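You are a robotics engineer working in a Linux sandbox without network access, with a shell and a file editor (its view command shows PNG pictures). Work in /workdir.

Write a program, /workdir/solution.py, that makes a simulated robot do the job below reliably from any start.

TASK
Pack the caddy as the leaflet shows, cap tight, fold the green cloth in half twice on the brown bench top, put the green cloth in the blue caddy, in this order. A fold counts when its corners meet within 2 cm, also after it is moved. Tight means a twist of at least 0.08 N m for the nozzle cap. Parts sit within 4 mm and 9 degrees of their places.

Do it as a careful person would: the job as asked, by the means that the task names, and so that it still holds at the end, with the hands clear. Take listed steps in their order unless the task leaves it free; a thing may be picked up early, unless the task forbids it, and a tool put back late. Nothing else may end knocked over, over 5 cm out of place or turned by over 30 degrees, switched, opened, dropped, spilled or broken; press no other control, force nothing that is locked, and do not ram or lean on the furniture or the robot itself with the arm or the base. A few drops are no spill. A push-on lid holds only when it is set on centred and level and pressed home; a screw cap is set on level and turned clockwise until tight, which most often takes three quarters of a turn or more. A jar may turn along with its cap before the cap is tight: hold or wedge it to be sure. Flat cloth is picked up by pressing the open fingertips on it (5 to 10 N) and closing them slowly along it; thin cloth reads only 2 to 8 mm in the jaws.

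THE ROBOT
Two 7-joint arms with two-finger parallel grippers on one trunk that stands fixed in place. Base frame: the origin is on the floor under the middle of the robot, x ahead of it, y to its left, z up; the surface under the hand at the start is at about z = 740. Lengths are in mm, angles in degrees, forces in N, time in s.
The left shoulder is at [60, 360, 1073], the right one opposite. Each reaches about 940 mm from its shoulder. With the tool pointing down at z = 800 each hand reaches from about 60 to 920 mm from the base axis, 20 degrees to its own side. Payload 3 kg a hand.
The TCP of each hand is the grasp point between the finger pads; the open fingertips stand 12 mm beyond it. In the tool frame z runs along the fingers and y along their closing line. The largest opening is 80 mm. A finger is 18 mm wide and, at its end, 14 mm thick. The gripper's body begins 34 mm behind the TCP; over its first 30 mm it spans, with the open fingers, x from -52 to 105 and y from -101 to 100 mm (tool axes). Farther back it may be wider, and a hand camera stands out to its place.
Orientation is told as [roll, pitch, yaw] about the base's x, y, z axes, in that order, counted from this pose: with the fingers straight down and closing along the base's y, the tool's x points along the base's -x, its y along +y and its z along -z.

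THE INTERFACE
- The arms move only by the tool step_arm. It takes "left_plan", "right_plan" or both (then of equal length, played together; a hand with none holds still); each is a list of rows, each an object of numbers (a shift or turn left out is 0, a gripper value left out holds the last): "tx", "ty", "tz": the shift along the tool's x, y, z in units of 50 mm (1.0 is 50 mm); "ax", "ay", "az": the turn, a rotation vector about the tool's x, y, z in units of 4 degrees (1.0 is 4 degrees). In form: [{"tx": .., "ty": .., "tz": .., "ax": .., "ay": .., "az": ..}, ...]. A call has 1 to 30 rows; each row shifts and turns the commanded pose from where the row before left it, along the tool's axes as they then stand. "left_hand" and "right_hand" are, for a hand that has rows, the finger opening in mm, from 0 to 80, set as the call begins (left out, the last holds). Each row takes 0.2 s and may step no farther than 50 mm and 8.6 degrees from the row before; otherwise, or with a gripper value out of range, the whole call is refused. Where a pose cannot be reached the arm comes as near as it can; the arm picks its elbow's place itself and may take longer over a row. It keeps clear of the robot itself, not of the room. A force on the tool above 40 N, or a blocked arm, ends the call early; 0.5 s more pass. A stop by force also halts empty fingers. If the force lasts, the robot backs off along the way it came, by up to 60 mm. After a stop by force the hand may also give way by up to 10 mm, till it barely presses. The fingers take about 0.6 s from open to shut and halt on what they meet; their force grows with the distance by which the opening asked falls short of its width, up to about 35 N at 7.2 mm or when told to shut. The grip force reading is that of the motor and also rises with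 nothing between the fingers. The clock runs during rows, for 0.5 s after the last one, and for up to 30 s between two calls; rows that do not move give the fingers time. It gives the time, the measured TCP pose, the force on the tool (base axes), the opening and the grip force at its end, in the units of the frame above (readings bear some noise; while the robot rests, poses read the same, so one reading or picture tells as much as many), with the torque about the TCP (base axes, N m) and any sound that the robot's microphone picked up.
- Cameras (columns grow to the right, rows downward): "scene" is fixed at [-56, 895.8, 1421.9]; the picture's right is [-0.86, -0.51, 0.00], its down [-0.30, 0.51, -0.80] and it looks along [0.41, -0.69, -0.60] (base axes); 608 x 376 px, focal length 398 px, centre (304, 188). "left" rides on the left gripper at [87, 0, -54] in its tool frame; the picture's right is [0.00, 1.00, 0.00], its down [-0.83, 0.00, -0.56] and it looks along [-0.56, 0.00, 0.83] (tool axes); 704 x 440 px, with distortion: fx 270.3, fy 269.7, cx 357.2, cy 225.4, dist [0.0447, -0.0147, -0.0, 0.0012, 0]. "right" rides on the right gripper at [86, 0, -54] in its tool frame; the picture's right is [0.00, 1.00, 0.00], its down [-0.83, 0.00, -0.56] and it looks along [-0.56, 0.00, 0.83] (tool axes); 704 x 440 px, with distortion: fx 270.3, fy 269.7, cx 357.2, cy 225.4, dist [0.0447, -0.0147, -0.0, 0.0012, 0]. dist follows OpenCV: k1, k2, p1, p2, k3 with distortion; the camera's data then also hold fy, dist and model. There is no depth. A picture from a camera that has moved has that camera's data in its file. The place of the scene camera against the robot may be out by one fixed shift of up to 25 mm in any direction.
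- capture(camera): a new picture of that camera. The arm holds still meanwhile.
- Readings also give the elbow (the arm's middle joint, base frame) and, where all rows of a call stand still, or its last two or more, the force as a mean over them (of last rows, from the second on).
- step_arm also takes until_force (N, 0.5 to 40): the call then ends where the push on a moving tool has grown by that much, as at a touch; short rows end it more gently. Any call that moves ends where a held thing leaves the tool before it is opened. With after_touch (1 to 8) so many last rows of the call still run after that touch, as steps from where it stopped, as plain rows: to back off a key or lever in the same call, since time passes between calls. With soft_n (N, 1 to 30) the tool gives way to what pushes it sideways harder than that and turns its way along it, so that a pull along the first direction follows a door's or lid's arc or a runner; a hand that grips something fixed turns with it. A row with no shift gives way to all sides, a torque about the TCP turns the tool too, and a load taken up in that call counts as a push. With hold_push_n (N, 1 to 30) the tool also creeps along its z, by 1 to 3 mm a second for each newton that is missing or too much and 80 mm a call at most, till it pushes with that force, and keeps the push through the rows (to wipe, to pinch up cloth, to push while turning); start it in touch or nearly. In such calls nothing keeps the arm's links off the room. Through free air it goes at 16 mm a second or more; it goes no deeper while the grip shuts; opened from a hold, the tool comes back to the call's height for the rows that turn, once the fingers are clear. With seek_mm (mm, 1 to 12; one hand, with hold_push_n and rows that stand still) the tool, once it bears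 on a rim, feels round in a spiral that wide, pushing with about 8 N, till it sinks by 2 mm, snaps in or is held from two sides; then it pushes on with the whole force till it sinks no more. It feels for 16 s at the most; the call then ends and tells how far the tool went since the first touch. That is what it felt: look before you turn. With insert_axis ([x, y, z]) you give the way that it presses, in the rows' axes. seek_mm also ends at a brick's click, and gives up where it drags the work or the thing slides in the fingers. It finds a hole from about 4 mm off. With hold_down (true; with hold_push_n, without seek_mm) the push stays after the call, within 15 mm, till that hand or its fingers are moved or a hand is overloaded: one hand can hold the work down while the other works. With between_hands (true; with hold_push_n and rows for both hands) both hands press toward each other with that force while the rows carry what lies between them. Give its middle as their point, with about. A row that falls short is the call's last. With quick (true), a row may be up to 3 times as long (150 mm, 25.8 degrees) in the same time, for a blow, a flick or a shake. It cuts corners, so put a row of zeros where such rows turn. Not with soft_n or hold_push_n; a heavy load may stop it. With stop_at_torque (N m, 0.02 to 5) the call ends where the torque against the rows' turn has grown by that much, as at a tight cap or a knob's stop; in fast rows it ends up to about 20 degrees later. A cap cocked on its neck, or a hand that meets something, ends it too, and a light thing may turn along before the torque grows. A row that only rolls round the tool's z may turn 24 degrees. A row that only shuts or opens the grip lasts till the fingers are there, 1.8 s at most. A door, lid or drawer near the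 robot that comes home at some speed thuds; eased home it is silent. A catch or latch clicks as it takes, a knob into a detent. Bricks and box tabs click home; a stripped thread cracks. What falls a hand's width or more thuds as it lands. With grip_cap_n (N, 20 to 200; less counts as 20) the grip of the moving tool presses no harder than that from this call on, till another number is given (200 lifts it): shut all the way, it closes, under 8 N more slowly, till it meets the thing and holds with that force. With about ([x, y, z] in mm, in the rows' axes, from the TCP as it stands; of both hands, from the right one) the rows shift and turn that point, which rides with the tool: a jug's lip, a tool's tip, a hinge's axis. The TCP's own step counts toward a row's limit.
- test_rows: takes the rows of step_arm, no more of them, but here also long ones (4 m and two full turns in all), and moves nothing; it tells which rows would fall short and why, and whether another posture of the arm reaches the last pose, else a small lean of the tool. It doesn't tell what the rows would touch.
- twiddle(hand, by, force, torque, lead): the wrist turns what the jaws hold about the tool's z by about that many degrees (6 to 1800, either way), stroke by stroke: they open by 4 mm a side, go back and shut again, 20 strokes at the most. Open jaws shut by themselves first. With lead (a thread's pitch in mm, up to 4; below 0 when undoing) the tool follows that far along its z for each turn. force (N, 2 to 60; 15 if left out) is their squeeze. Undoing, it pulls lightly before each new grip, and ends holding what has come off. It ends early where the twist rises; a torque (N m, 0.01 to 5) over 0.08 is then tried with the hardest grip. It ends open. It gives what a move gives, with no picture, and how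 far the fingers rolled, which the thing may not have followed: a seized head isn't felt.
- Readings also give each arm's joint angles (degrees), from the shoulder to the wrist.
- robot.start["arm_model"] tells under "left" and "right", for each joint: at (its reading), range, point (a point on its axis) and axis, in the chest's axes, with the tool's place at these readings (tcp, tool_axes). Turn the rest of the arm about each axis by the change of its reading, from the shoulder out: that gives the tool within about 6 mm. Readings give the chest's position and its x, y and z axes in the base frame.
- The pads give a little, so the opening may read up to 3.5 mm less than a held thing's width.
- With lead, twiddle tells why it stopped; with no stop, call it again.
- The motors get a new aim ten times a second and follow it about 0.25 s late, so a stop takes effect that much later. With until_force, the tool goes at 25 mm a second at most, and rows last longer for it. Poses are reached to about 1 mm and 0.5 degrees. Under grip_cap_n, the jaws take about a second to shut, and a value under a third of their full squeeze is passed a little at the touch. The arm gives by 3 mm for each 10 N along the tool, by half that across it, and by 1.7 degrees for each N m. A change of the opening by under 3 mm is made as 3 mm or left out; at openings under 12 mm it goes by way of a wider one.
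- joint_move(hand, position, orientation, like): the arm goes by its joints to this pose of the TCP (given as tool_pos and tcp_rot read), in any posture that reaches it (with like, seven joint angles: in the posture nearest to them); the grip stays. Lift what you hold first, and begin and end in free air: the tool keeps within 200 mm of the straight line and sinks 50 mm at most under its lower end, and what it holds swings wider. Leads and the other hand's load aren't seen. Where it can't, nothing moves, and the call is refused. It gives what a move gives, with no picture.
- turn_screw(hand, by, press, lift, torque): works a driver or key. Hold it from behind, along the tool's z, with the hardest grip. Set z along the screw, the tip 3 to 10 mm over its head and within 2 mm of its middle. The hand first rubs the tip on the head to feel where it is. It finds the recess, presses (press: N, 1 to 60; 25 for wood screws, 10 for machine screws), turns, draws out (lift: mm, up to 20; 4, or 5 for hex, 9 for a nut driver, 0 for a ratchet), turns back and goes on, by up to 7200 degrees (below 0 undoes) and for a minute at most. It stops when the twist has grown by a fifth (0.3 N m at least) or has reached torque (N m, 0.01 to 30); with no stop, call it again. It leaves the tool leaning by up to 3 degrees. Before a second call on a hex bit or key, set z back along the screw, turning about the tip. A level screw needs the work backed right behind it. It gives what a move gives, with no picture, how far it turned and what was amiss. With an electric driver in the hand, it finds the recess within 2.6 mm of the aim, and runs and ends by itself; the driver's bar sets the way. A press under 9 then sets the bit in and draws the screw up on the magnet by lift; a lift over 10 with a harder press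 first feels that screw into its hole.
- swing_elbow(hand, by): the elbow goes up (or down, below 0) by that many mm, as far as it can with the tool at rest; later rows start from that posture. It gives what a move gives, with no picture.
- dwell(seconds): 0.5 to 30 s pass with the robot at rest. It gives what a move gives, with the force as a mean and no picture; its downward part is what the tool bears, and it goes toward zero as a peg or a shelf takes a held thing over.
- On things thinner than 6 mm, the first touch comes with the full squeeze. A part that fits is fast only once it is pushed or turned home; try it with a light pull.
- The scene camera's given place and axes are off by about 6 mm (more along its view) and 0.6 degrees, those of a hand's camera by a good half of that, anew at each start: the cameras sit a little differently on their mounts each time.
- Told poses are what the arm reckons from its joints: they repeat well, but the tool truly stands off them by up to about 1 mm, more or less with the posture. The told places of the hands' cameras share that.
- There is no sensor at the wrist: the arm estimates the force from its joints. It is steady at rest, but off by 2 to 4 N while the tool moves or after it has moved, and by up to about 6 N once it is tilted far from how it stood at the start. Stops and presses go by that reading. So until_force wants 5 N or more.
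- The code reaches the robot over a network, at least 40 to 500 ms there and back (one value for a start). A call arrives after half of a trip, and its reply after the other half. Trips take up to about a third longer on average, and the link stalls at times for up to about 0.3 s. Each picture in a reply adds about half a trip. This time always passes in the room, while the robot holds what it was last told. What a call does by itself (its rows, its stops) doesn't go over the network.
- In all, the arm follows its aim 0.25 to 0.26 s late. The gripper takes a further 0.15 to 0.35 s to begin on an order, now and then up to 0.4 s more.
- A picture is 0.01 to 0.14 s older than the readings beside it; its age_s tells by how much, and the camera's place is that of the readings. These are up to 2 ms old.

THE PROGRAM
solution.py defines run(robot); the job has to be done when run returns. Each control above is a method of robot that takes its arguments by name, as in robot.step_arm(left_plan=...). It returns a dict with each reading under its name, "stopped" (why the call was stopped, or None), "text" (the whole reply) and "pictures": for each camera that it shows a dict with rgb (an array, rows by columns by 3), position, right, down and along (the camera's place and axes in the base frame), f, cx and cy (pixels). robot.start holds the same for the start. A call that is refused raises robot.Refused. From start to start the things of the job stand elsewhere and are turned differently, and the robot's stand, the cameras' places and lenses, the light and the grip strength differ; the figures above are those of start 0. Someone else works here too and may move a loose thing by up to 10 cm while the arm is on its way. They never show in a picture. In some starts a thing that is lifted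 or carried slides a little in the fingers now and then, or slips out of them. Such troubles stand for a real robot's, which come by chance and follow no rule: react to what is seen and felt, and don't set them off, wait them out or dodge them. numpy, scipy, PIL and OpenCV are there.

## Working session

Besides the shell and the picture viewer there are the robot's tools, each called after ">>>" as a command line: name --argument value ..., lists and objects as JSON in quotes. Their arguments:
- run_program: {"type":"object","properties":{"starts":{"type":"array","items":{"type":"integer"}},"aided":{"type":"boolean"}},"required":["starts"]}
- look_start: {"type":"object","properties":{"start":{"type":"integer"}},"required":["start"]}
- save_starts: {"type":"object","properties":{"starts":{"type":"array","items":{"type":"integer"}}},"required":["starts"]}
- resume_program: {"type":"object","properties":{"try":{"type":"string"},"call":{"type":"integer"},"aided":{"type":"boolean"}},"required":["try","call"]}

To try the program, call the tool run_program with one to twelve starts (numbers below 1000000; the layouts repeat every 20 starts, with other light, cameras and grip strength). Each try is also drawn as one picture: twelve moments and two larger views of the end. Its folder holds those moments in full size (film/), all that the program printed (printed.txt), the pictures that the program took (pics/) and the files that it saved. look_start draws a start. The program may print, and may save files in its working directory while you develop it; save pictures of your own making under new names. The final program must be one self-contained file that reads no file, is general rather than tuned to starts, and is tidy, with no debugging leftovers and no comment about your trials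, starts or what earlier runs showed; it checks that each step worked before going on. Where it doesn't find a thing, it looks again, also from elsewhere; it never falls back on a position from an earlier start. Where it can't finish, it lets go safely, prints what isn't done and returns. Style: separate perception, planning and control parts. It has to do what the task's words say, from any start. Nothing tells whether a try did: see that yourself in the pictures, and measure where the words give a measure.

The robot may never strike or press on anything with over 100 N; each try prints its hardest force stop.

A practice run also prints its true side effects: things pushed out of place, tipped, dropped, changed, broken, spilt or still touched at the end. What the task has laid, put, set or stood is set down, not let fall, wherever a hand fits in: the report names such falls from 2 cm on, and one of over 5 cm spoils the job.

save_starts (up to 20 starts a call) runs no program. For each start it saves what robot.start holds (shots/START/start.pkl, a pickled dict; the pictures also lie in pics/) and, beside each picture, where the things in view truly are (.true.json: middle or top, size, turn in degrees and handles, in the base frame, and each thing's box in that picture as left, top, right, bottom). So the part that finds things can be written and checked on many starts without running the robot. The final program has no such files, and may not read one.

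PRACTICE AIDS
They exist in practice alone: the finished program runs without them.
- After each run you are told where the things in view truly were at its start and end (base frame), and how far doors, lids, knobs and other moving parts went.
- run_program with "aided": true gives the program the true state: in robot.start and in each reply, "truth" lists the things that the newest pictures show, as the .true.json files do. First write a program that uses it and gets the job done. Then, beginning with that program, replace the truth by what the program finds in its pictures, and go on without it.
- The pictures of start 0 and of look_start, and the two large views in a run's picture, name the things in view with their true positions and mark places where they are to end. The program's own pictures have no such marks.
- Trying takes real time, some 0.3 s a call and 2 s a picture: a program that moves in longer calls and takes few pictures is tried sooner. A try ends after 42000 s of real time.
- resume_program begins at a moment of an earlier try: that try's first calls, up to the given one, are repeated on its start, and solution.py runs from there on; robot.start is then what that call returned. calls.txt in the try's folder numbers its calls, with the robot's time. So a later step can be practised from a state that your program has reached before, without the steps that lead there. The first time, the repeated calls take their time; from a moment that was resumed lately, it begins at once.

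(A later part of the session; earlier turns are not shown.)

>>> run_program --starts '[800,801,804,806,809,810,811,812,814,815,816,819]'

```text
start 800: the program ran to its end; ended at 530 s after 149 calls; force stops 0; side effects: none; picture: runs/057_start800/film.png
truly, at the start (base frame, mm): square bottle middle [740.0, -323.0, 795.0], turned -169.0 degrees; round brush middle [453.0, -270.0, 808.0], turned -90.0 degrees; flat pencil middle [407.0, -270.0, 806.0], turned -90.0 degrees; clamp pad middle [301.0, -324.0, 770.0], turned -11.0 degrees; clamp pad middle [603.0, -280.0, 770.0], turned -74.0 degrees; nozzle cap middle [601.0, -163.0, 755.0], turned -84.0 degrees; green cloth middle [484.0, 323.0, 741.0], its own corners [[299.0, 512.0, 741.0], [262.0, 192.0, 741.0], [662.0, 142.0, 741.0], [698.0, 461.0, 741.0]], 100% lying open; brown bench top top [595.0, 135.0, 740.0], turned -90.0 degrees; blue caddy top [420.0, -25.0, 746.0], turned -90.0 degrees; tip block middle [562.0, -391.0, 760.0], turned -90.0 degrees; leaflet middle [793.0, -25.0, 873.0], turned -90.0 degrees; blue caddy middle [420.0, -60.0, 761.0], turned -90.0 degrees; root block middle [578.0, -465.0, 757.0], turned -90.0 degrees; green rib middle [371.0, -372.0, 761.0], turned -90.0 degrees; black rib middle [366.0, -409.0, 761.0], turned -90.0 degrees; hinge bracket middle [548.0, -520.0, 754.0], turned -90.0 degrees
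truly, at the end (base frame, mm): square bottle middle [514.0, -171.0, 801.0], turned -90.0 degrees; round brush middle [453.0, -270.0, 808.0], turned -90.0 degrees; flat pencil middle [407.0, -270.0, 806.0], turned -90.0 degrees; clamp pad middle [301.0, -324.0, 770.0], turned -11.0 degrees; clamp pad middle [603.0, -280.0, 770.0], turned -74.0 degrees; nozzle cap middle [583.0, -148.0, 751.0], turned -134.0 degrees; green cloth middle [484.0, 323.0, 741.0], its own corners [[299.0, 512.0, 741.0], [262.0, 192.0, 741.0], [662.0, 142.0, 741.0], [698.0, 461.0, 741.0]], 100% lying open; brown bench top top [595.0, 135.0, 740.0], turned -90.0 degrees; blue caddy top [420.0, -25.0, 746.0], turned -90.0 degrees; tip block middle [562.0, -391.0, 760.0], turned -90.0 degrees; green rib middle [371.0, -372.0, 761.0], turned -90.0 degrees; black rib middle [366.0, -409.0, 761.0], turned -90.0 degrees; red rib middle [376.0, -446.0, 761.0], turned -90.0 degrees; blue caddy middle [420.0, -60.0, 761.0], turned -90.0 degrees; root block middle [578.0, -465.0, 757.0], turned -90.0 degrees; blue rib middle [369.0, -484.0, 761.0], turned -90.0 degrees
Packing: the fingers did not close on the cap
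Packing: the hand finds no way to take the cap
Packing: the hand finds no way to take the cap
Packing: the hand finds no way to take the cap
Packing: the fingers did not close on the cap
Packing: the fingers did not close on the cap
Packing: the hand finds no way to take the cap
Packing: the hand finds no way to take the cap
Not done: packing the caddy (cap, brush, pencil, first pad, second pad), folding the cloth, stowing it.

start 801: the program ran to its end; ended at 688 s after 269 calls; force stops 0; side effects: none; picture: runs/057_start801/film.png
truly, at the start (base frame, mm): square bottle middle [778.0, -301.0, 795.0], turned -111.0 degrees; round brush middle [603.0, -320.0, 808.0], turned -90.0 degrees; flat pencil middle [557.0, -320.0, 806.0], turned -90.0 degrees; clamp pad middle [699.0, -323.0, 770.0], turned 32.0 degrees; clamp pad middle [458.0, -361.0, 770.0], turned -160.0 degrees; nozzle cap middle [801.0, -199.0, 755.0], turned -70.0 degrees; green cloth middle [635.0, 307.0, 741.0], its own corners [[418.0, 459.0, 741.0], [441.0, 138.0, 741.0], [843.0, 162.0, 741.0], [820.0, 483.0, 741.0]], 100% lying open; brown bench top top [745.0, 85.0, 740.0], turned -90.0 degrees; blue caddy top [570.0, -75.0, 746.0], turned -90.0 degrees; blue caddy middle [570.0, -110.0, 761.0], turned -90.0 degrees; green rib middle [521.0, -422.0, 761.0], turned -90.0 degrees; black rib middle [516.0, -459.0, 761.0], turned -90.0 degrees; red rib middle [527.0, -496.0, 761.0], turned -90.0 degrees; tip block middle [713.0, -440.0, 760.0], turned -90.0 degrees; blue rib middle [519.0, -533.0, 761.0], turned -90.0 degrees; white rib middle [514.0, -570.0, 761.0], turned -90.0 degrees
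truly, at the end (base frame, mm): square bottle middle [663.0, -220.0, 801.0], turned -179.0 degrees; round brush middle [606.0, -220.0, 809.0], turned 60.0 degrees; flat pencil middle [562.0, -220.0, 807.0], turned -90.0 degrees; clamp pad middle [521.0, -219.0, 776.0], turned 90.0 degrees; clamp pad middle [475.0, -220.0, 776.0], turned 90.0 degrees; nozzle cap middle [663.0, -220.0, 862.0], turned 102.0 degrees; green cloth middle [572.0, -81.0, 751.0], its own corners [[475.0, -20.0, 752.0], [473.0, -18.0, 751.0], [472.0, -6.0, 748.0], [473.0, -5.0, 747.0]], 28% lying open; brown bench top top [745.0, 85.0, 740.0], turned -90.0 degrees; blue caddy top [570.0, -75.0, 746.0], turned -90.0 degrees; iron weight middle [505.0, 625.0, 770.0], turned -90.0 degrees; green rib middle [521.0, -422.0, 761.0], turned -90.0 degrees; clamp screw middle [737.0, 673.0, 831.0], turned -90.0 degrees; blue caddy middle [570.0, -110.0, 761.0], turned -90.0 degrees; clamp screw middle [737.0, 598.0, 831.0], turned -90.0 degrees; black rib middle [516.0, -459.0, 761.0], turned -90.0 degrees; upright c-clamp middle [720.0, 673.0, 793.0], turned -90.0 degrees
Done.

start 804: the program ran to its end; ended at 870 s after 319 calls; force stops 0; side effects: none; picture: runs/057_start804/film.png
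truly, at the start (base frame, mm): square bottle middle [689.0, -251.0, 795.0], turned 81.0 degrees; round brush middle [503.0, -370.0, 808.0], turned -90.0 degrees; flat pencil middle [457.0, -370.0, 806.0], turned -90.0 degrees; clamp pad middle [427.0, -416.0, 770.0], turned -167.0 degrees; clamp pad middle [551.0, -407.0, 770.0], turned -173.0 degrees; nozzle cap middle [645.0, -338.0, 755.0], turned 26.0 degrees; green cloth middle [557.0, 244.0, 741.0], its own corners [[376.0, 436.0, 741.0], [333.0, 117.0, 741.0], [731.0, 59.0, 741.0], [774.0, 378.0, 741.0]], 100% lying open; brown bench top top [645.0, 35.0, 740.0], turned -90.0 degrees; blue caddy top [470.0, -125.0, 746.0], turned -90.0 degrees; green rib middle [421.0, -472.0, 761.0], turned -90.0 degrees; tip block middle [612.0, -491.0, 760.0], turned -90.0 degrees; black rib middle [416.0, -509.0, 761.0], turned -90.0 degrees; red rib middle [426.0, -546.0, 761.0], turned -90.0 degrees; blue rib middle [419.0, -583.0, 761.0], turned -90.0 degrees; root block middle [628.0, -565.0, 757.0], turned -90.0 degrees; blue caddy middle [470.0, -160.0, 761.0], turned -90.0 degrees
truly, at the end (base frame, mm): square bottle middle [563.0, -272.0, 801.0], turned 88.0 degrees; round brush middle [506.0, -273.0, 809.0], turned 60.0 degrees; flat pencil middle [463.0, -273.0, 807.0], turned -90.0 degrees; clamp pad middle [376.0, -273.0, 776.0], turned -90.0 degrees; clamp pad middle [420.0, -272.0, 776.0], turned -90.0 degrees; nozzle cap middle [563.0, -272.0, 862.0], turned 123.0 degrees; green cloth middle [469.0, -128.0, 751.0], its own corners [[383.0, -59.0, 752.0], [373.0, -66.0, 752.0], [368.0, -54.0, 748.0], [370.0, -52.0, 747.0]], 27% lying open; brown bench top top [645.0, 35.0, 740.0], turned -90.0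 degrees; blue caddy top [470.0, -128.0, 746.0], turned -90.0 degrees; clamp screw middle [637.0, 623.0, 831.0], turned -90.0 degrees; clamp screw middle [637.0, 548.0, 831.0], turned -90.0 degrees; upright c-clamp middle [621.0, 623.0, 793.0], turned -90.0 degrees; star knob middle [505.0, 655.0, 750.0], turned -90.0 degrees; blue caddy middle [470.0, -163.0, 761.0], turned -90.0 degrees; star knob middle [505.0, 580.0, 750.0], turned -90.0 degrees; iron weight middle [405.0, 575.0, 770.0], turned -90.0 degrees
Packing: the pencil does not show in its seat
Done.

start 806: the program ran to its end; ended at 1029 s after 460 calls; force stops 0; side effects: none; picture: runs/057_start806/film.png
truly, at the start (base frame, mm): square bottle middle [671.0, -266.0, 795.0], turned 62.0 degrees; round brush middle [553.0, -270.0, 808.0], turned -90.0 degrees; flat pencil middle [507.0, -270.0, 806.0], turned -90.0 degrees; clamp pad middle [760.0, -288.0, 770.0], turned -23.0 degrees; clamp pad middle [562.0, -349.0, 746.0], turned 22.0 degrees; nozzle cap middle [749.0, -201.0, 755.0], turned -135.0 degrees; green cloth middle [571.0, 364.0, 741.0], its own corners [[387.0, 553.0, 741.0], [349.0, 234.0, 741.0], [748.0, 182.0, 741.0], [786.0, 502.0, 741.0]], 100% lying open; brown bench top top [695.0, 135.0, 740.0], turned -90.0 degrees; blue caddy top [520.0, -25.0, 746.0], turned -90.0 degrees; tip block middle [662.0, -391.0, 760.0], turned -90.0 degrees; green rib middle [471.0, -372.0, 761.0], turned -90.0 degrees; black rib middle [466.0, -409.0, 761.0], turned -90.0 degrees; red rib middle [476.0, -446.0, 761.0], turned -90.0 degrees; root block middle [678.0, -465.0, 757.0], turned -90.0 degrees; blue caddy middle [520.0, -60.0, 761.0], turned -90.0 degrees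; blue rib middle [469.0, -483.0, 761.0], turned -90.0 degrees
truly, at the end (base frame, mm): square bottle middle [613.0, -170.0, 801.0], turned 90.0 degrees; round brush middle [556.0, -169.0, 809.0], turned 89.0 degrees; flat pencil middle [513.0, -170.0, 807.0], turned -90.0 degrees; clamp pad middle [470.0, -170.0, 776.0], turned -90.0 degrees; clamp pad middle [425.0, -170.0, 776.0], turned 90.0 degrees; nozzle cap middle [613.0, -170.0, 862.0], turned 70.0 degrees; green cloth middle [522.0, -26.0, 751.0], its own corners [[436.0, 50.0, 755.0], [429.0, 51.0, 751.0], [426.0, 51.0, 749.0], [426.0, 52.0, 747.0]], 27% lying open; brown bench top top [695.0, 135.0, 740.0], turned -90.0 degrees; blue caddy top [520.0, -25.0, 746.0], turned -90.0 degrees; iron weight middle [455.0, 675.0, 770.0], turned -90.0 degrees; clamp screw middle [687.0, 648.0, 831.0], turned -90.0 degrees; clamp screw middle [687.0, 723.0, 831.0], turned -90.0 degrees; green rib middle [471.0, -372.0, 761.0], turned -90.0 degrees; upright c-clamp middle [671.0, 648.0, 793.0], turned -90.0 degrees; black rib middle [466.0, -409.0, 761.0], turned -90.0 degrees; upright c-clamp middle [671.0, 723.0, 793.0], turned -90.0 degrees
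Packing: the held thing left the fingers
Packing: the held thing left the fingers
Packing: the second pad is not where it was
Packing: a pose was out of reach
Packing: a pose was out of reach
Done.

start 809: the program ran to its end; ended at 791 s after 267 calls; force stops 1, the hardest at 40 N; side effects: none; picture: runs/057_start809/film.png
truly, at the start (base frame, mm): square bottle middle [748.0, -347.0, 795.0], turned 155.0 degrees; round brush middle [553.0, -420.0, 808.0], turned -90.0 degrees; flat pencil middle [507.0, -420.0, 806.0], turned -90.0 degrees; clamp pad middle [674.0, -438.0, 770.0], turned 41.0 degrees; clamp pad middle [361.0, -397.0, 770.0], turned 22.0 degrees; nozzle cap middle [616.0, -399.0, 755.0], turned -90.0 degrees; green cloth middle [574.0, 139.0, 741.0], its own corners [[383.0, 322.0, 741.0], [356.0, 2.0, 741.0], [757.0, -37.0, 741.0], [784.0, 284.0, 741.0]], 100% lying open; brown bench top top [695.0, -15.0, 740.0], turned -90.0 degrees; blue caddy top [520.0, -175.0, 746.0], turned -90.0 degrees; blue caddy middle [520.0, -210.0, 761.0], turned -90.0 degrees; green rib middle [471.0, -522.0, 761.0], turned -90.0 degrees; black rib middle [466.0, -559.0, 761.0], turned -90.0 degrees; red rib middle [476.0, -596.0, 761.0], turned -90.0 degrees; tip block middle [662.0, -541.0, 760.0], turned -90.0 degrees; blue rib middle [469.0, -633.0, 761.0], turned -90.0 degrees; white rib middle [464.0, -670.0, 761.0], turned -90.0 degrees
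truly, at the end (base frame, mm): square bottle middle [610.0, -321.0, 801.0], turned 89.0 degrees; round brush middle [598.0, -177.0, 756.0], turned 174.0 degrees; flat pencil middle [507.0, -420.0, 806.0], turned -90.0 degrees; clamp pad middle [674.0, -438.0, 770.0], turned 41.0 degrees; clamp pad middle [361.0, -397.0, 770.0], turned 22.0 degrees; nozzle cap middle [610.0, -321.0, 862.0], turned 14.0 degrees; green cloth middle [574.0, 139.0, 741.0], its own corners [[383.0, 322.0, 741.0], [356.0, 2.0, 741.0], [757.0, -37.0, 741.0], [784.0, 284.0, 741.0]], 100% lying open; brown bench top top [695.0, -15.0, 740.0], turned -90.0 degrees; blue caddy top [519.0, -175.0, 746.0], turned -90.0 degrees; blue caddy middle [519.0, -210.0, 761.0], turned -90.0 degrees; clamp screw middle [687.0, 573.0, 831.0], turned -90.0 degrees; star knob middle [555.0, 605.0, 750.0], turned -90.0 degrees; hold-down bar middle [595.0, 693.0, 748.0], turned -90.0 degrees; iron weight middle [455.0, 525.0, 770.0], turned -90.0 degrees; upright c-clamp middle [671.0, 573.0, 793.0], turned -90.0 degrees; star knob middle [555.0, 530.0, 750.0], turned -90.0 degrees
Packing: the fingers did not close on the cap
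Packing: the fingers did not close on the cap
Packing: the fingers did not close on the cap
Packing: the fingers did not close on the cap
Packing: the fingers did not close on the cap
Packing: the fingers did not close on the brush
Packing: the brush is not to be seen
Packing: the brush is not to be seen
Not done: packing the caddy (brush, pencil, first pad, second pad), folding the cloth, stowing it.

start 810: the program ran to its end; ended at 969 s after 378 calls; force stops 0; side effects: none; picture: runs/057_start810/film.png
truly, at the start (base frame, mm): square bottle middle [793.0, -409.0, 795.0], turned -164.0 degrees; round brush middle [603.0, -420.0, 808.0], turned -90.0 degrees; flat pencil middle [557.0, -420.0, 806.0], turned -90.0 degrees; clamp pad middle [431.0, -381.0, 770.0], turned 11.0 degrees; clamp pad middle [415.0, -442.0, 770.0], turned -144.0 degrees; nozzle cap middle [712.0, -468.0, 755.0], turned 66.0 degrees; green cloth middle [608.0, 156.0, 741.0], its own corners [[399.0, 318.0, 741.0], [406.0, -4.0, 741.0], [809.0, 1.0, 741.0], [801.0, 322.0, 741.0]], 100% lying open; brown bench top top [745.0, -15.0, 740.0], turned -90.0 degrees; blue caddy top [570.0, -175.0, 746.0], turned -90.0 degrees; white rib middle [514.0, -670.0, 761.0], turned -90.0 degrees; yellow rib middle [524.0, -707.0, 761.0], turned -90.0 degrees; blue rib middle [519.0, -633.0, 761.0], turned -90.0 degrees; red rib middle [527.0, -596.0, 761.0], turned -90.0 degrees; black rib middle [516.0, -559.0, 761.0], turned -90.0 degrees; main spar middle [445.0, -950.0, 758.0], turned -90.0 degrees; green rib middle [521.0, -522.0, 761.0], turned -90.0 degrees
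truly, at the end (base frame, mm): square bottle middle [662.0, -317.0, 801.0], turned -177.0 degrees; round brush middle [605.0, -319.0, 809.0], turned 62.0 degrees; flat pencil middle [563.0, -321.0, 807.0], turned -88.0 degrees; clamp pad middle [474.0, -325.0, 776.0], turned 92.0 degrees; clamp pad middle [519.0, -323.0, 776.0], turned 92.0 degrees; nozzle cap middle [662.0, -317.0, 862.0], turned 170.0 degrees; green cloth middle [565.0, -183.0, 751.0], its own corners [[472.0, -113.0, 755.0], [468.0, -111.0, 753.0], [467.0, -111.0, 748.0], [469.0, -109.0, 747.0]], 27% lying open; brown bench top top [745.0, -15.0, 740.0], turned -90.0 degrees; blue caddy top [563.0, -176.0, 746.0], turned -88.0 degrees; blue caddy middle [565.0, -211.0, 761.0], turned -88.0 degrees; iron weight middle [505.0, 525.0, 770.0], turned -90.0 degrees; star knob middle [605.0, 605.0, 750.0], turned -90.0 degrees; hold-down bar middle [645.0, 693.0, 748.0], turned -90.0 degrees; clamp screw middle [737.0, 573.0, 831.0], turned -90.0 degrees; star knob middle [605.0, 530.0, 750.0], turned -90.0 degrees; upright c-clamp middle [720.0, 573.0, 793.0], turned -90.0 degrees
Packing: the first pad does not go in
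Done.

start 811: the program ran to its end; ended at 813 s after 279 calls; force stops 0; side effects: none; picture: runs/057_start811/film.png
truly, at the start (base frame, mm): square bottle middle [789.0, -412.0, 795.0], turned -131.0 degrees; round brush middle [603.0, -420.0, 808.0], turned -90.0 degrees; flat pencil middle [557.0, -420.0, 806.0], turned -90.0 degrees; clamp pad middle [716.0, -398.0, 770.0], turned -13.0 degrees; clamp pad middle [436.0, -386.0, 770.0], turned 10.0 degrees; nozzle cap middle [751.0, -323.0, 755.0], turned 134.0 degrees; green cloth middle [611.0, 158.0, 741.0], its own corners [[400.0, 317.0, 741.0], [411.0, -4.0, 741.0], [813.0, 5.0, 741.0], [802.0, 327.0, 741.0]], 100% lying open; brown bench top top [745.0, -15.0, 740.0], turned -90.0 degrees; blue caddy top [570.0, -175.0, 746.0], turned -90.0 degrees; white rib middle [514.0, -670.0, 761.0], turned -90.0 degrees; yellow rib middle [524.0, -707.0, 761.0], turned -90.0 degrees; blue rib middle [519.0, -633.0, 761.0], turned -90.0 degrees; red rib middle [527.0, -596.0, 761.0], turned -90.0 degrees; black rib middle [516.0, -559.0, 761.0], turned -90.0 degrees; main spar middle [445.0, -950.0, 758.0], turned -90.0 degrees; green rib middle [521.0, -522.0, 761.0], turned -90.0 degrees
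truly, at the end (base frame, mm): square bottle middle [663.0, -320.0, 801.0], turned -179.0 degrees; round brush middle [606.0, -319.0, 809.0], turned -149.0 degrees; flat pencil middle [563.0, -320.0, 807.0], turned -90.0 degrees; clamp pad middle [474.0, -320.0, 776.0], turned -90.0 degrees; clamp pad middle [519.0, -320.0, 776.0], turned 90.0 degrees; nozzle cap middle [663.0, -320.0, 862.0], turned 105.0 degrees; green cloth middle [572.0, -178.0, 751.0], its own corners [[478.0, -109.0, 752.0], [479.0, -105.0, 750.0], [472.0, -106.0, 748.0], [475.0, -104.0, 747.0]], 28% lying open; brown bench top top [745.0, -15.0, 740.0], turned -90.0 degrees; blue caddy top [570.0, -175.0, 746.0], turned -90.0 degrees; blue caddy middle [570.0, -210.0, 761.0], turned -90.0 degrees; long door block middle [461.0, 765.0, 746.0], turned -90.0 degrees; iron weight middle [505.0, 525.0, 770.0], turned -90.0 degrees; star knob middle [605.0, 605.0, 750.0], turned -90.0 degrees; hold-down bar middle [645.0, 693.0, 748.0], turned -90.0 degrees; clamp screw middle [737.0, 573.0, 831.0], turned -90.0 degrees; star knob middle [605.0, 530.0, 750.0], turned -90.0 degrees
Done.

start 812: the program ran to its end; ended at 671 s after 284 calls; force stops 0; side effects: none; picture: runs/057_start812/film.png
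truly, at the start (base frame, mm): square bottle middle [652.0, -299.0, 795.0], turned 121.0 degrees; round brush middle [503.0, -320.0, 808.0], turned -90.0 degrees; flat pencil middle [457.0, -320.0, 806.0], turned -90.0 degrees; clamp pad middle [412.0, -320.0, 775.0], turned -90.0 degrees; clamp pad middle [367.0, -320.0, 775.0], turned -90.0 degrees; nozzle cap middle [657.0, -205.0, 755.0], turned -156.0 degrees; green cloth middle [537.0, 325.0, 741.0], its own corners [[353.0, 515.0, 741.0], [314.0, 196.0, 741.0], [713.0, 143.0, 741.0], [752.0, 462.0, 741.0]], 100% lying open; brown bench top top [645.0, 85.0, 740.0], turned -90.0 degrees; blue caddy top [470.0, -75.0, 746.0], turned -90.0 degrees; tip block middle [613.0, -440.0, 760.0], turned -90.0 degrees; blue caddy middle [470.0, -110.0, 761.0], turned -90.0 degrees; leaflet middle [849.0, -78.0, 873.0], turned -92.0 degrees; root block middle [628.0, -515.0, 757.0], turned -90.0 degrees; green rib middle [421.0, -422.0, 761.0], turned -90.0 degrees; black rib middle [416.0, -459.0, 761.0], turned -90.0 degrees; hinge bracket middle [598.0, -570.0, 754.0], turned -90.0 degrees
truly, at the end (base frame, mm): square bottle middle [563.0, -220.0, 801.0], turned 178.0 degrees; round brush middle [505.0, -221.0, 809.0], turned 60.0 degrees; flat pencil middle [463.0, -220.0, 807.0], turned -90.0 degrees; clamp pad middle [375.0, -221.0, 776.0], turned -90.0 degrees; clamp pad middle [420.0, -220.0, 776.0], turned 90.0 degrees; nozzle cap middle [563.0, -220.0, 862.0], turned -29.0 degrees; green cloth middle [472.0, -74.0, 751.0], its own corners [[379.0, -6.0, 755.0], [374.0, -4.0, 750.0], [374.0, -3.0, 749.0], [373.0, 0.0, 747.0]], 27% lying open; brown bench top top [645.0, 85.0, 740.0], turned -90.0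 degrees; blue caddy top [470.0, -75.0, 746.0], turned -90.0 degrees; clamp screw middle [637.0, 673.0, 831.0], turned -90.0 degrees; clamp screw middle [637.0, 598.0, 831.0], turned -90.0 degrees; upright c-clamp middle [620.0, 673.0, 793.0], turned -90.0 degrees; star knob middle [505.0, 705.0, 750.0], turned -90.0 degrees; upright c-clamp middle [620.0, 598.0, 793.0], turned -90.0 degrees; star knob middle [505.0, 630.0, 750.0], turned -90.0 degrees; iron weight middle [405.0, 625.0, 770.0], turned -90.0 degrees
Packing: the held thing left the fingers
Done.

start 814: the program ran to its end; ended at 801 s after 364 calls; force stops 0; side effects: none; picture: runs/057_start814/film.png
truly, at the start (base frame, mm): square bottle middle [821.0, -322.0, 795.0], turned -71.0 degrees; round brush middle [653.0, -370.0, 808.0], turned -90.0 degrees; flat pencil middle [607.0, -370.0, 806.0], turned -90.0 degrees; clamp pad middle [641.0, -408.0, 770.0], turned 3.0 degrees; clamp pad middle [469.0, -349.0, 770.0], turned 117.0 degrees; nozzle cap middle [748.0, -378.0, 755.0], turned -21.0 degrees; green cloth middle [668.0, 198.0, 741.0], its own corners [[478.0, 382.0, 741.0], [449.0, 62.0, 741.0], [850.0, 22.0, 741.0], [879.0, 342.0, 741.0]], 100% lying open; brown bench top top [795.0, 35.0, 740.0], turned -90.0 degrees; blue caddy top [620.0, -125.0, 746.0], turned -90.0 degrees; green rib middle [571.0, -472.0, 761.0], turned -90.0 degrees; blue caddy middle [620.0, -160.0, 761.0], turned -90.0 degrees; black rib middle [566.0, -509.0, 761.0], turned -90.0 degrees; red rib middle [577.0, -546.0, 761.0], turned -90.0 degrees; tip block middle [763.0, -490.0, 760.0], turned -90.0 degrees; blue rib middle [569.0, -583.0, 761.0], turned -90.0 degrees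; white rib middle [564.0, -620.0, 761.0], turned -90.0 degrees
truly, at the end (base frame, mm): square bottle middle [713.0, -269.0, 801.0], turned -89.0 degrees; round brush middle [656.0, -270.0, 809.0], turned -149.0 degrees; flat pencil middle [621.0, -273.0, 806.0], turned 89.0 degrees; clamp pad middle [641.0, -408.0, 770.0], turned 3.0 degrees; clamp pad middle [469.0, -349.0, 770.0], turned 117.0 degrees; nozzle cap middle [713.0, -269.0, 862.0], turned 124.0 degrees; green cloth middle [668.0, 198.0, 741.0], its own corners [[478.0, 382.0, 741.0], [449.0, 62.0, 741.0], [850.0, 22.0, 741.0], [879.0, 342.0, 741.0]], 100% lying open; brown bench top top [795.0, 35.0, 740.0], turned -90.0 degrees; blue caddy top [620.0, -125.0, 746.0], turned -90.0 degrees; iron weight middle [555.0, 575.0, 770.0], turned -90.0 degrees; blue caddy middle [620.0, -160.0, 761.0], turned -90.0 degrees; star knob middle [655.0, 655.0, 750.0], turned -90.0 degrees; star knob middle [655.0, 580.0, 750.0], turned -90.0 degrees; green rib middle [571.0, -472.0, 761.0], turned -90.0 degrees; clamp screw middle [787.0, 623.0, 831.0], turned -90.0 degrees; hold-down bar middle [695.0, 743.0, 748.0], turned -90.0 degrees
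Packing: the pencil does not go in
Packing: the pencil does not show in its seat
Packing: the hand met something on its way to the pencil
Packing: the hand finds no way to take the pencil
Packing: the hand finds no way to take the pencil
Packing: the pencil does not show in its seat
Packing: the pencil is not to be seen
Packing: the pencil is not to be seen
Not done: packing the caddy (pencil, first pad, second pad), folding the cloth, stowing it.

start 815: the program ran to its end; ended at 713 s after 291 calls; force stops 0; side effects: none; picture: runs/057_start815/film.png
truly, at the start (base frame, mm): square bottle middle [728.0, -273.0, 795.0], turned 113.0 degrees; round brush middle [603.0, -270.0, 808.0], turned -90.0 degrees; flat pencil middle [557.0, -270.0, 806.0], turned -90.0 degrees; clamp pad middle [421.0, -254.0, 770.0], turned -122.0 degrees; clamp pad middle [461.0, -320.0, 770.0], turned -52.0 degrees; nozzle cap middle [793.0, -132.0, 755.0], turned 25.0 degrees; green cloth middle [622.0, 318.0, 741.0], its own corners [[440.0, 509.0, 741.0], [398.0, 190.0, 741.0], [797.0, 134.0, 741.0], [838.0, 453.0, 741.0]], 100% lying open; brown bench top top [745.0, 135.0, 740.0], turned -90.0 degrees; blue caddy top [570.0, -25.0, 746.0], turned -90.0 degrees; blue caddy middle [570.0, -60.0, 761.0], turned -90.0 degrees; green rib middle [521.0, -372.0, 761.0], turned -90.0 degrees; black rib middle [516.0, -409.0, 761.0], turned -90.0 degrees; red rib middle [526.0, -446.0, 761.0], turned -90.0 degrees; blue rib middle [519.0, -483.0, 761.0], turned -90.0 degrees; tip block middle [712.0, -391.0, 760.0], turned -90.0 degrees; white rib middle [514.0, -520.0, 761.0], turned -90.0 degrees
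truly, at the end (base frame, mm): square bottle middle [663.0, -171.0, 801.0], turned 88.0 degrees; round brush middle [606.0, -170.0, 809.0], turned -150.0 degrees; flat pencil middle [564.0, -171.0, 807.0], turned -90.0 degrees; clamp pad middle [521.0, -169.0, 776.0], turned 90.0 degrees; clamp pad middle [475.0, -170.0, 776.0], turned 90.0 degrees; nozzle cap middle [663.0, -171.0, 862.0], turned 154.0 degrees; green cloth middle [568.0, -26.0, 751.0], its own corners [[479.0, 43.0, 756.0], [475.0, 47.0, 750.0], [468.0, 50.0, 748.0], [470.0, 53.0, 747.0]], 27% lying open; brown bench top top [745.0, 135.0, 740.0], turned -90.0 degrees; blue caddy top [570.0, -25.0, 746.0], turned -90.0 degrees; iron weight middle [505.0, 675.0, 770.0], turned -90.0 degrees; green rib middle [521.0, -372.0, 761.0], turned -90.0 degrees; black rib middle [516.0, -409.0, 761.0], turned -90.0 degrees; star knob middle [605.0, 680.0, 750.0], turned -90.0 degrees; star knob middle [605.0, 755.0, 750.0], turned -90.0 degrees; clamp screw middle [737.0, 648.0, 831.0], turned -90.0 degrees; clamp screw middle [737.0, 723.0, 831.0], turned -90.0 degrees
Packing: the held thing left the fingers
Done.

start 816: the program ran to its end; ended at 436 s after 138 calls; force stops 0; side effects: none; picture: runs/057_start816/film.png
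truly, at the start (base frame, mm): square bottle middle [673.0, -192.0, 795.0], turned -25.0 degrees; round brush middle [503.0, -320.0, 808.0], turned -90.0 degrees; flat pencil middle [457.0, -320.0, 806.0], turned -90.0 degrees; clamp pad middle [613.0, -337.0, 770.0], turned -174.0 degrees; clamp pad middle [517.0, -368.0, 770.0], turned -24.0 degrees; nozzle cap middle [699.0, -264.0, 755.0], turned 116.0 degrees; green cloth middle [539.0, 328.0, 741.0], its own corners [[309.0, 459.0, 741.0], [361.0, 142.0, 741.0], [759.0, 203.0, 741.0], [707.0, 520.0, 741.0]], 100% lying open; brown bench top top [645.0, 85.0, 740.0], turned -90.0 degrees; blue caddy top [470.0, -75.0, 746.0], turned -90.0 degrees; blue caddy middle [470.0, -110.0, 761.0], turned -90.0 degrees; tip block middle [613.0, -440.0, 760.0], turned -90.0 degrees; green rib middle [421.0, -422.0, 761.0], turned -90.0 degrees; black rib middle [416.0, -459.0, 761.0], turned -90.0 degrees; root block middle [628.0, -515.0, 757.0], turned -90.0 degrees; red rib middle [427.0, -496.0, 761.0], turned -90.0 degrees; leaflet middle [868.0, -82.0, 873.0], turned -89.0 degrees
truly, at the end (base frame, mm): square bottle middle [564.0, -220.0, 801.0], turned -90.0 degrees; round brush middle [503.0, -320.0, 808.0], turned -90.0 degrees; flat pencil middle [457.0, -320.0, 806.0], turned -90.0 degrees; clamp pad middle [613.0, -337.0, 770.0], turned -174.0 degrees; clamp pad middle [517.0, -368.0, 770.0], turned -24.0 degrees; nozzle cap middle [573.0, -218.0, 868.0], turned -33.0 degrees; green cloth middle [539.0, 328.0, 741.0], its own corners [[309.0, 459.0, 741.0], [361.0, 142.0, 741.0], [759.0, 203.0, 741.0], [707.0, 520.0, 741.0]], 100% lying open; brown bench top top [645.0, 85.0, 740.0], turned -90.0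 degrees; blue caddy top [470.0, -75.0, 746.0], turned -90.0 degrees; clamp screw middle [637.0, 598.0, 831.0], turned -90.0 degrees; upright c-clamp middle [620.0, 673.0, 793.0], turned -90.0 degrees; star knob middle [505.0, 705.0, 750.0], turned -90.0 degrees; upright c-clamp middle [620.0, 598.0, 793.0], turned -90.0 degrees; star knob middle [505.0, 630.0, 750.0], turned -90.0 degrees; iron weight middle [405.0, 625.0, 770.0], turned -90.0 degrees; blue caddy middle [470.0, -110.0, 761.0], turned -90.0 degrees
Packing: the cap does not show in its seat
Packing: the hand finds no way to take the cap
Packing: the hand finds no way to take the cap
Packing: the hand finds no way to take the cap
Packing: the hand finds no way to take the cap
Packing: the hand finds no way to take the cap
Packing: the hand finds no way to take the cap
Packing: the hand finds no way to take the cap
Not done: packing the caddy (cap, brush, pencil, first pad, second pad), folding the cloth, stowing it.

start 819: the program ran to its end; ended at 889 s after 377 calls; force stops 0; side effects: none; picture: runs/057_start819/film.png
truly, at the start (base frame, mm): square bottle middle [735.0, -359.0, 795.0], turned -120.0 degrees; round brush middle [553.0, -370.0, 808.0], turned -90.0 degrees; flat pencil middle [507.0, -370.0, 806.0], turned -90.0 degrees; clamp pad middle [727.0, -295.0, 770.0], turned -18.0 degrees; clamp pad middle [383.0, -422.0, 770.0], turned 156.0 degrees; nozzle cap middle [561.0, -421.0, 755.0], turned -34.0 degrees; green cloth middle [621.0, 231.0, 741.0], its own corners [[408.0, 387.0, 741.0], [424.0, 66.0, 741.0], [826.0, 81.0, 741.0], [810.0, 402.0, 741.0]], 100% lying open; brown bench top top [695.0, 35.0, 740.0], turned -90.0 degrees; blue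 caddy top [520.0, -125.0, 746.0], turned -90.0 degrees; green rib middle [471.0, -472.0, 761.0], turned -90.0 degrees; black rib middle [466.0, -509.0, 761.0], turned -90.0 degrees; red rib middle [476.0, -546.0, 761.0], turned -90.0 degrees; tip block middle [662.0, -491.0, 760.0], turned -90.0 degrees; blue rib middle [469.0, -583.0, 761.0], turned -90.0 degrees; white rib middle [464.0, -620.0, 761.0], turned -90.0 degrees; blue caddy middle [520.0, -160.0, 761.0], turned -90.0 degrees
truly, at the end (base frame, mm): square bottle middle [613.0, -270.0, 801.0], turned -180.0 degrees; round brush middle [557.0, -270.0, 809.0], turned 90.0 degrees; flat pencil middle [513.0, -270.0, 807.0], turned -90.0 degrees; clamp pad middle [470.0, -269.0, 776.0], turned -90.0 degrees; clamp pad middle [426.0, -269.0, 776.0], turned 90.0 degrees; nozzle cap middle [613.0, -270.0, 862.0], turned 103.0 degrees; green cloth middle [520.0, -130.0, 751.0], its own corners [[427.0, -64.0, 755.0], [423.0, -62.0, 751.0], [419.0, -59.0, 748.0], [421.0, -58.0, 747.0]], 27% lying open; brown bench top top [695.0, 35.0, 740.0], turned -90.0 degrees; blue caddy top [520.0, -125.0, 746.0], turned -90.0 degrees; star knob middle [555.0, 655.0, 750.0], turned -90.0 degrees; iron weight middle [455.0, 575.0, 770.0], turned -90.0 degrees; blue caddy middle [520.0, -160.0, 761.0], turned -90.0 degrees; upright c-clamp middle [671.0, 623.0, 793.0], turned -90.0 degrees; clamp screw middle [687.0, 548.0, 831.0], turned -90.0 degrees; star knob middle [555.0, 580.0, 750.0], turned -90.0 degrees; upright c-clamp middle [671.0, 548.0, 793.0], turned -90.0 degrees
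Packing: the fingers did not close on the cap
Done.
```

```bash
cd /workdir; cp solution.py dev/solution_057.py; ls runs/057_start800 runs/057_start800/pics | head -30; sed -n 1,60p runs/057_start800/calls.txt | cut -c1-220
```

```text
runs/057_start800:
calls.txt
film
film.png
pics
printed.txt
solution.py

runs/057_start800/pics:
000_left.json
000_left.png
000_right.json
000_right.png
000_scene.json
000_scene.png
005_right.json
005_right.png
007_right.json
007_right.png
010_right.json
010_right.png
012_right.json
012_right.png
015_right.json
015_right.png
019_right.json
019_right.png
022_right.json
022_right.png
029_right.json
1 2.7 s step_arm
2 3.7 s step_arm
3 5.6 s step_arm
4 5.9 s capture
5 8.2 s step_arm
6 8.5 s capture
7 10.7 s step_arm
8 11.0 s capture
9 15.6 s step_arm
10 15.9 s capture
11 17.9 s step_arm
12 18.3 s capture
13 53.4 s step_arm
14 56.3 s step_arm
15 56.6 s capture
16 59.0 s step_arm
17 59.3 s capture
18 61.8 s step_arm
19 63.8 s step_arm
20 65.4 s step_arm
21 67.4 s step_arm
22 70.2 s step_arm
23 70.5 s capture
24 72.7 s step_arm
25 73.0 s capture
26 74.8 s step_arm
27 77.6 s step_arm
28 79.8 s step_arm
29 81.4 s step_arm
30 83.0 s step_arm
31 83.3 s capture
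32 85.0 s step_arm
33 87.1 s step_arm
34 116.4 s step_arm
35 122.0 s joint_move
36 124.5 s step_arm
37 124.8 s capture
38 127.2 s step_arm
39 127.5 s capture
40 130.0 s step_arm
41 132.3 s step_arm
42 134.1 s step_arm
43 135.3 s step_arm
44 137.1 s step_arm
45 138.9 s step_arm
46 140.3 s step_arm
47 141.4 s step_arm
48 147.0 s joint_move
49 148.4 s step_arm
50 148.7 s capture
51 151.2 s step_arm
52 151.5 s capture
53 153.7 s step_arm
54 154.0 s capture
55 158.6 s step_arm
56 158.9 s capture
57 160.9 s step_arm
58 161.2 s capture
59 192.4 s step_arm
60 195.7 s step_arm
```

```bash
cd /workdir; sed -n '140,$p' src/d_planning.py
```

```text
class Obstacles:
    """Points on everything that the hand and arm must keep off."""

    def __init__(self, clouds, caddy):
        self.points, self.into_caddy = np.vstack(clouds), caddy.inverse()
        self.tree = cKDTree(self.points)

    def gap(self, shape, pose, floor=True):
        """The room between a shape and the obstacles, counted up to 20 mm; a level top may be all but touched."""
        gap, into = 20.0, pose.inverse()
        for solid in shape.solids:
            corners = pose @ solid.corners
            low, high = corners.min(0) - gap, corners.max(0) + gap
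            near = self.points[self.points[:, 2] > low[2] + (gap - 0.7) * (solid.colour == "pad")]
            gap = solid.distance(into @ near[((near > low) & (near < high)).all(1)]).min(initial=gap)
            if floor:
                x, y, z = (self.into_caddy @ corners).T
                height = (z - FLOOR * ((np.abs(x) < 125) & (np.abs(y) < 142))).min()
                gap = min(gap, height + 7 if height > 0.3 else -1)
            if gap < 0:
                break
        return gap

    def least_gap(self, shape, poses):
        """The least room over the poses, leaving the bench aside."""
        gap = 20.0
        for pose in poses:
            if gap >= 0 and self.tree.query(pose @ shape.points, distance_upper_bound=40)[0].min() < 40:
                gap = min(gap, self.gap(shape, pose, floor=False))
        return gap

    def arm_gap(self, bones):
        points = bones[:, 8:14].reshape(-1, 3)
        return min(self.tree.query(points)[0].min(), points[:, 2].min() - BENCH) - 65


def crowding(gap):
    return np.inf if gap < 2 else max(11 - gap, 0) ** 2 / 8


Stance = namedtuple("Stance", "cost frame tool opening")
Transfer = namedtuple("Transfer", "cost grasp pick place route")

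STAND_OFF = 70
DEAD_END = 120


def by_cost(options):
    return sorted(options, key=lambda option: option.cost)


def hub(pose):
    """Free air from which to begin a way."""
    wrist = pose.back(WRIST).p
    return pose.at_height(CRUISE) + X * (np.clip(wrist[0], 450, 580) - wrist[0])


def aloft(tool, load=None):
    """The tool raised till it, and the points of its load, clear all that stands on the bench."""
    points = hand_shape(80).corners if load is None else np.vstack([hand_shape(80).corners, load])
    return tool + UP * max(BENCH + BENCH_CLUTTER - (tool @ points)[:, 2].min(), 0)


def way_in(tool):
    return [aloft(tool.back(STAND_OFF)), tool.back(STAND_OFF), tool]


def way_out(tool):
    return [tool.back(45), aloft(tool.back(45)), hub(tool.back(45))]


def load_of(part, grasp):
    return grasp.pose.inverse() @ part.shape.corners


def makeshift_grasps(part, rest):
    """Any grasps, from above, in which the pads meet the resting part on opposite sides."""
    points, found = rest @ part.shape.points, []
    top = points[:, 2].max()
    heights = {max(top - depth, BENCH + 13.5) for depth in (15, 8, -3, -6)}
    for yaw, tilt, side, z in itertools.product(range(0, 360, 10), (0, 15, -15, 30, -30), (0, 4, -4), heights):
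        tool = Pose(rest @ part.heart, tool_axes(yaw, tilt)).at_height(z) @ Pose(X * side)
        x, y, depth = (tool.inverse() @ points).T
        pad, core = (np.abs(x) < 9) & (depth < 12), (np.abs(x) < 7) & (depth < 10.5)
        if core.sum() < 10 or np.ptp(y[pad]) > min(np.ptp(y[core]) + 1.2, 66):
            continue
        low, high = y[core].min(), y[core].max()
        first, second = (np.c_[x, depth][core & (np.abs(y - end) < 0.8)] for end in (low, high))
        if norm(first[:, None] - second, axis=2).min() < 0.35 * (high - low):
            cost = 3 + abs(side) / 2 + max(z + 15 - top, 0) / 4
            found.append(Grasp(rest.inverse() @ tool @ Pose(Y * (low + high) / 2), high - low, cost, True))
    return found


class PartPlanner:
    """Finds how one arm can take a part from one place to another."""

    def __init__(self, arm, joints, tool, obstacles, part, failed=()):
        self.arm, self.joints, self.tool, self.obstacles, self.part = arm, joints, tool, obstacles, part
        self.failed = failed

    def stance(self, frame, grasp, slacks):
        """The hand at a grasp of the part in this frame, opened by the best of the slacks; None without room."""
        tool = frame @ grasp.pose
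        if abs(tool.R[2, 1]) > (0.4 if grasp.makeshift else 0.1) or tool.R[2, 2] > 0.1 or self.arm.strain(tool) > 20:
            return None
        best, lean = None, np.degrees(np.arccos(min(-tool.R[2, 2], 1)))
        shunned = sum(len(tool.steps_to(pose, 25, 25)) == 1 for pose in self.failed)
        for k, slack in enumerate(slacks):
            opening, gap = round(grasp.width + slack), 20
            for pose in (tool, tool.back(22), tool.back(45), tool + UP * 28):
                gap = min(gap, self.obstacles.gap(hand_shape(opening), pose)) if gap >= 2 else gap
            cost = self.arm.strain(tool) + lean / 12 + crowding(gap) + 3 * k + 12 * shunned
            if cost < (best.cost if best else np.inf):
                best = Stance(cost, frame, tool, opening)
            if gap > 7:
                break
        return best

    def stances(self, frame, twins, grasps, slacks):
        """By grasp, the stances in which the hand has room."""
        found = {grasp: [stance for twin in twins if (stance := self.stance(frame @ twin, grasp, slacks))]
                 for grasp in grasps}
        return {grasp: stances for grasp, stances in found.items() if stances}

    def picks(self, rest, grasps=None):
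        return self.stances(rest, self.part.twins, self.part.grasps if grasps is None else grasps, (18, 8))

    def places(self, goal, grasps=None):
        return self.stances(goal, self.part.twins, self.part.grasps if grasps is None else grasps, (9,))

    def makeshift_picks(self, rest):
        picks = self.stances(rest, [Pose()], makeshift_grasps(self.part, rest), (14, 7))
        return dict(sorted(picks.items(), key=lambda item: item[0].cost + item[1][0].cost)[:12])

    @staticmethod
    def pairs(picks, places):
        found = []
        for grasp in places:
            for pick, place in itertools.product(picks.get(grasp, ()), places[grasp]):
                swing = norm(rotation_vector(pick.tool.R.T @ place.tool.R))
                found.append(Transfer(grasp.cost + pick.cost + place.cost + swing / 60, grasp, pick, place, None))
        return by_cost(found)

    def way(self, transfer):
        pick, place, load = transfer.pick.tool, transfer.place.tool, load_of(self.part, transfer.grasp)
        before = way_in(pick)
        return [hub(before[0])] + before + [aloft(pick, load), aloft(place, load), place] + way_out(place)

    def routed(self, transfers, batch=40, batches=5):
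        """Those of the transfers that the arm can do, best first."""
        found = []
        for first in range(0, min(len(transfers), batch * batches), batch):
            some = transfers[first:first + batch]
            for transfer, routes in zip(some, self.arm.routes([self.way(t) for t in some], self.joints, self.tool)):
                route = next((route for route in routes if self.obstacles.arm_gap(route.bones) > 0), None)
                if route:
                    found.append(transfer._replace(cost=transfer.cost + route.cost, route=route))
            if found and min(transfer.cost for transfer in found) < some[-1].cost + 10:
                break
        return by_cost(found)

    def rests_at(self, spot):
        """The ways in which the part can lie at a spot with room all round."""
        stops = [Pose(spot, turn(UP, yaw)) @ rest for rest in self.part.rests for yaw in self.part.yaws(rest, 30)]
        return [stop for stop in stops if self.obstacles.gap(self.part.shape, stop + UP * 4) > 7]

    def direct(self, rest, goal):
        picks = self.picks(rest)
        return self.routed(self.pairs(picks, self.places(goal, picks)))

    def aside(self, rest, spots, goal):
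        """Transfers to a free spot from where the part is best taken anew for its goal; their costs count both."""
        picks, places = self.picks(rest), self.places(goal)
        cramped = min((stance.cost for stances in picks.values() for stance in stances), default=np.inf) > 7
        makeshifts = self.makeshift_picks(rest) if cramped else {}
        options, found = [], []
        for spot in spots:
            for stop in self.rests_at(spot):
                firsts = self.pairs(picks, self.places(stop, picks))[:4]
                twin = max(self.part.twins, key=lambda twin: (stop @ twin).R[2] @ rest.R[2])
                if (stop @ twin).R[2] @ rest.R[2] > 0.7:
                    firsts += self.pairs(makeshifts, self.stances(stop, [twin], makeshifts, (9,)))[:2]
                if firsts:
                    onward = self.pairs(self.picks(stop, places), places)
                    options.append((by_cost(firsts)[0].cost + (onward[0].cost if onward else DEAD_END), firsts, onward))
            if sum(guess < 35 for guess, _, _ in options) > 8:
                break
        for guess, firsts, onward in sorted(options, key=lambda option: option[0])[:30]:
            if len(found) > 3 and found[0].cost < guess + 8:
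                break
            firsts = self.routed(firsts)
            onward = self.routed(onward, batches=1) if firsts else []
            extra = onward[0].cost if onward else DEAD_END
            found = by_cost(found + [first._replace(cost=first.cost + extra) for first in firsts])
        return found


def viewpoint(arm, eye, yaw, target):
    """The tool pose that puts the hand's camera as near to the eye as is comfortable, with the target in sight."""
    eye = np.array(eye, float)
    for _ in range(4):
        slant = np.degrees(np.arctan2((target - eye) @ direction(yaw), eye[2] - target[2]))
        tool = Pose(eye, tool_axes(yaw, np.clip(slant - 25, -34, 25))) @ Pose(-CAMERA)
        reach = flat(tool.back(WRIST).p - arm.shoulder)
        shift = unit(reach) * (np.clip(norm(reach), 350, 660) - norm(reach))
        eye += shift
    return tool + shift
```

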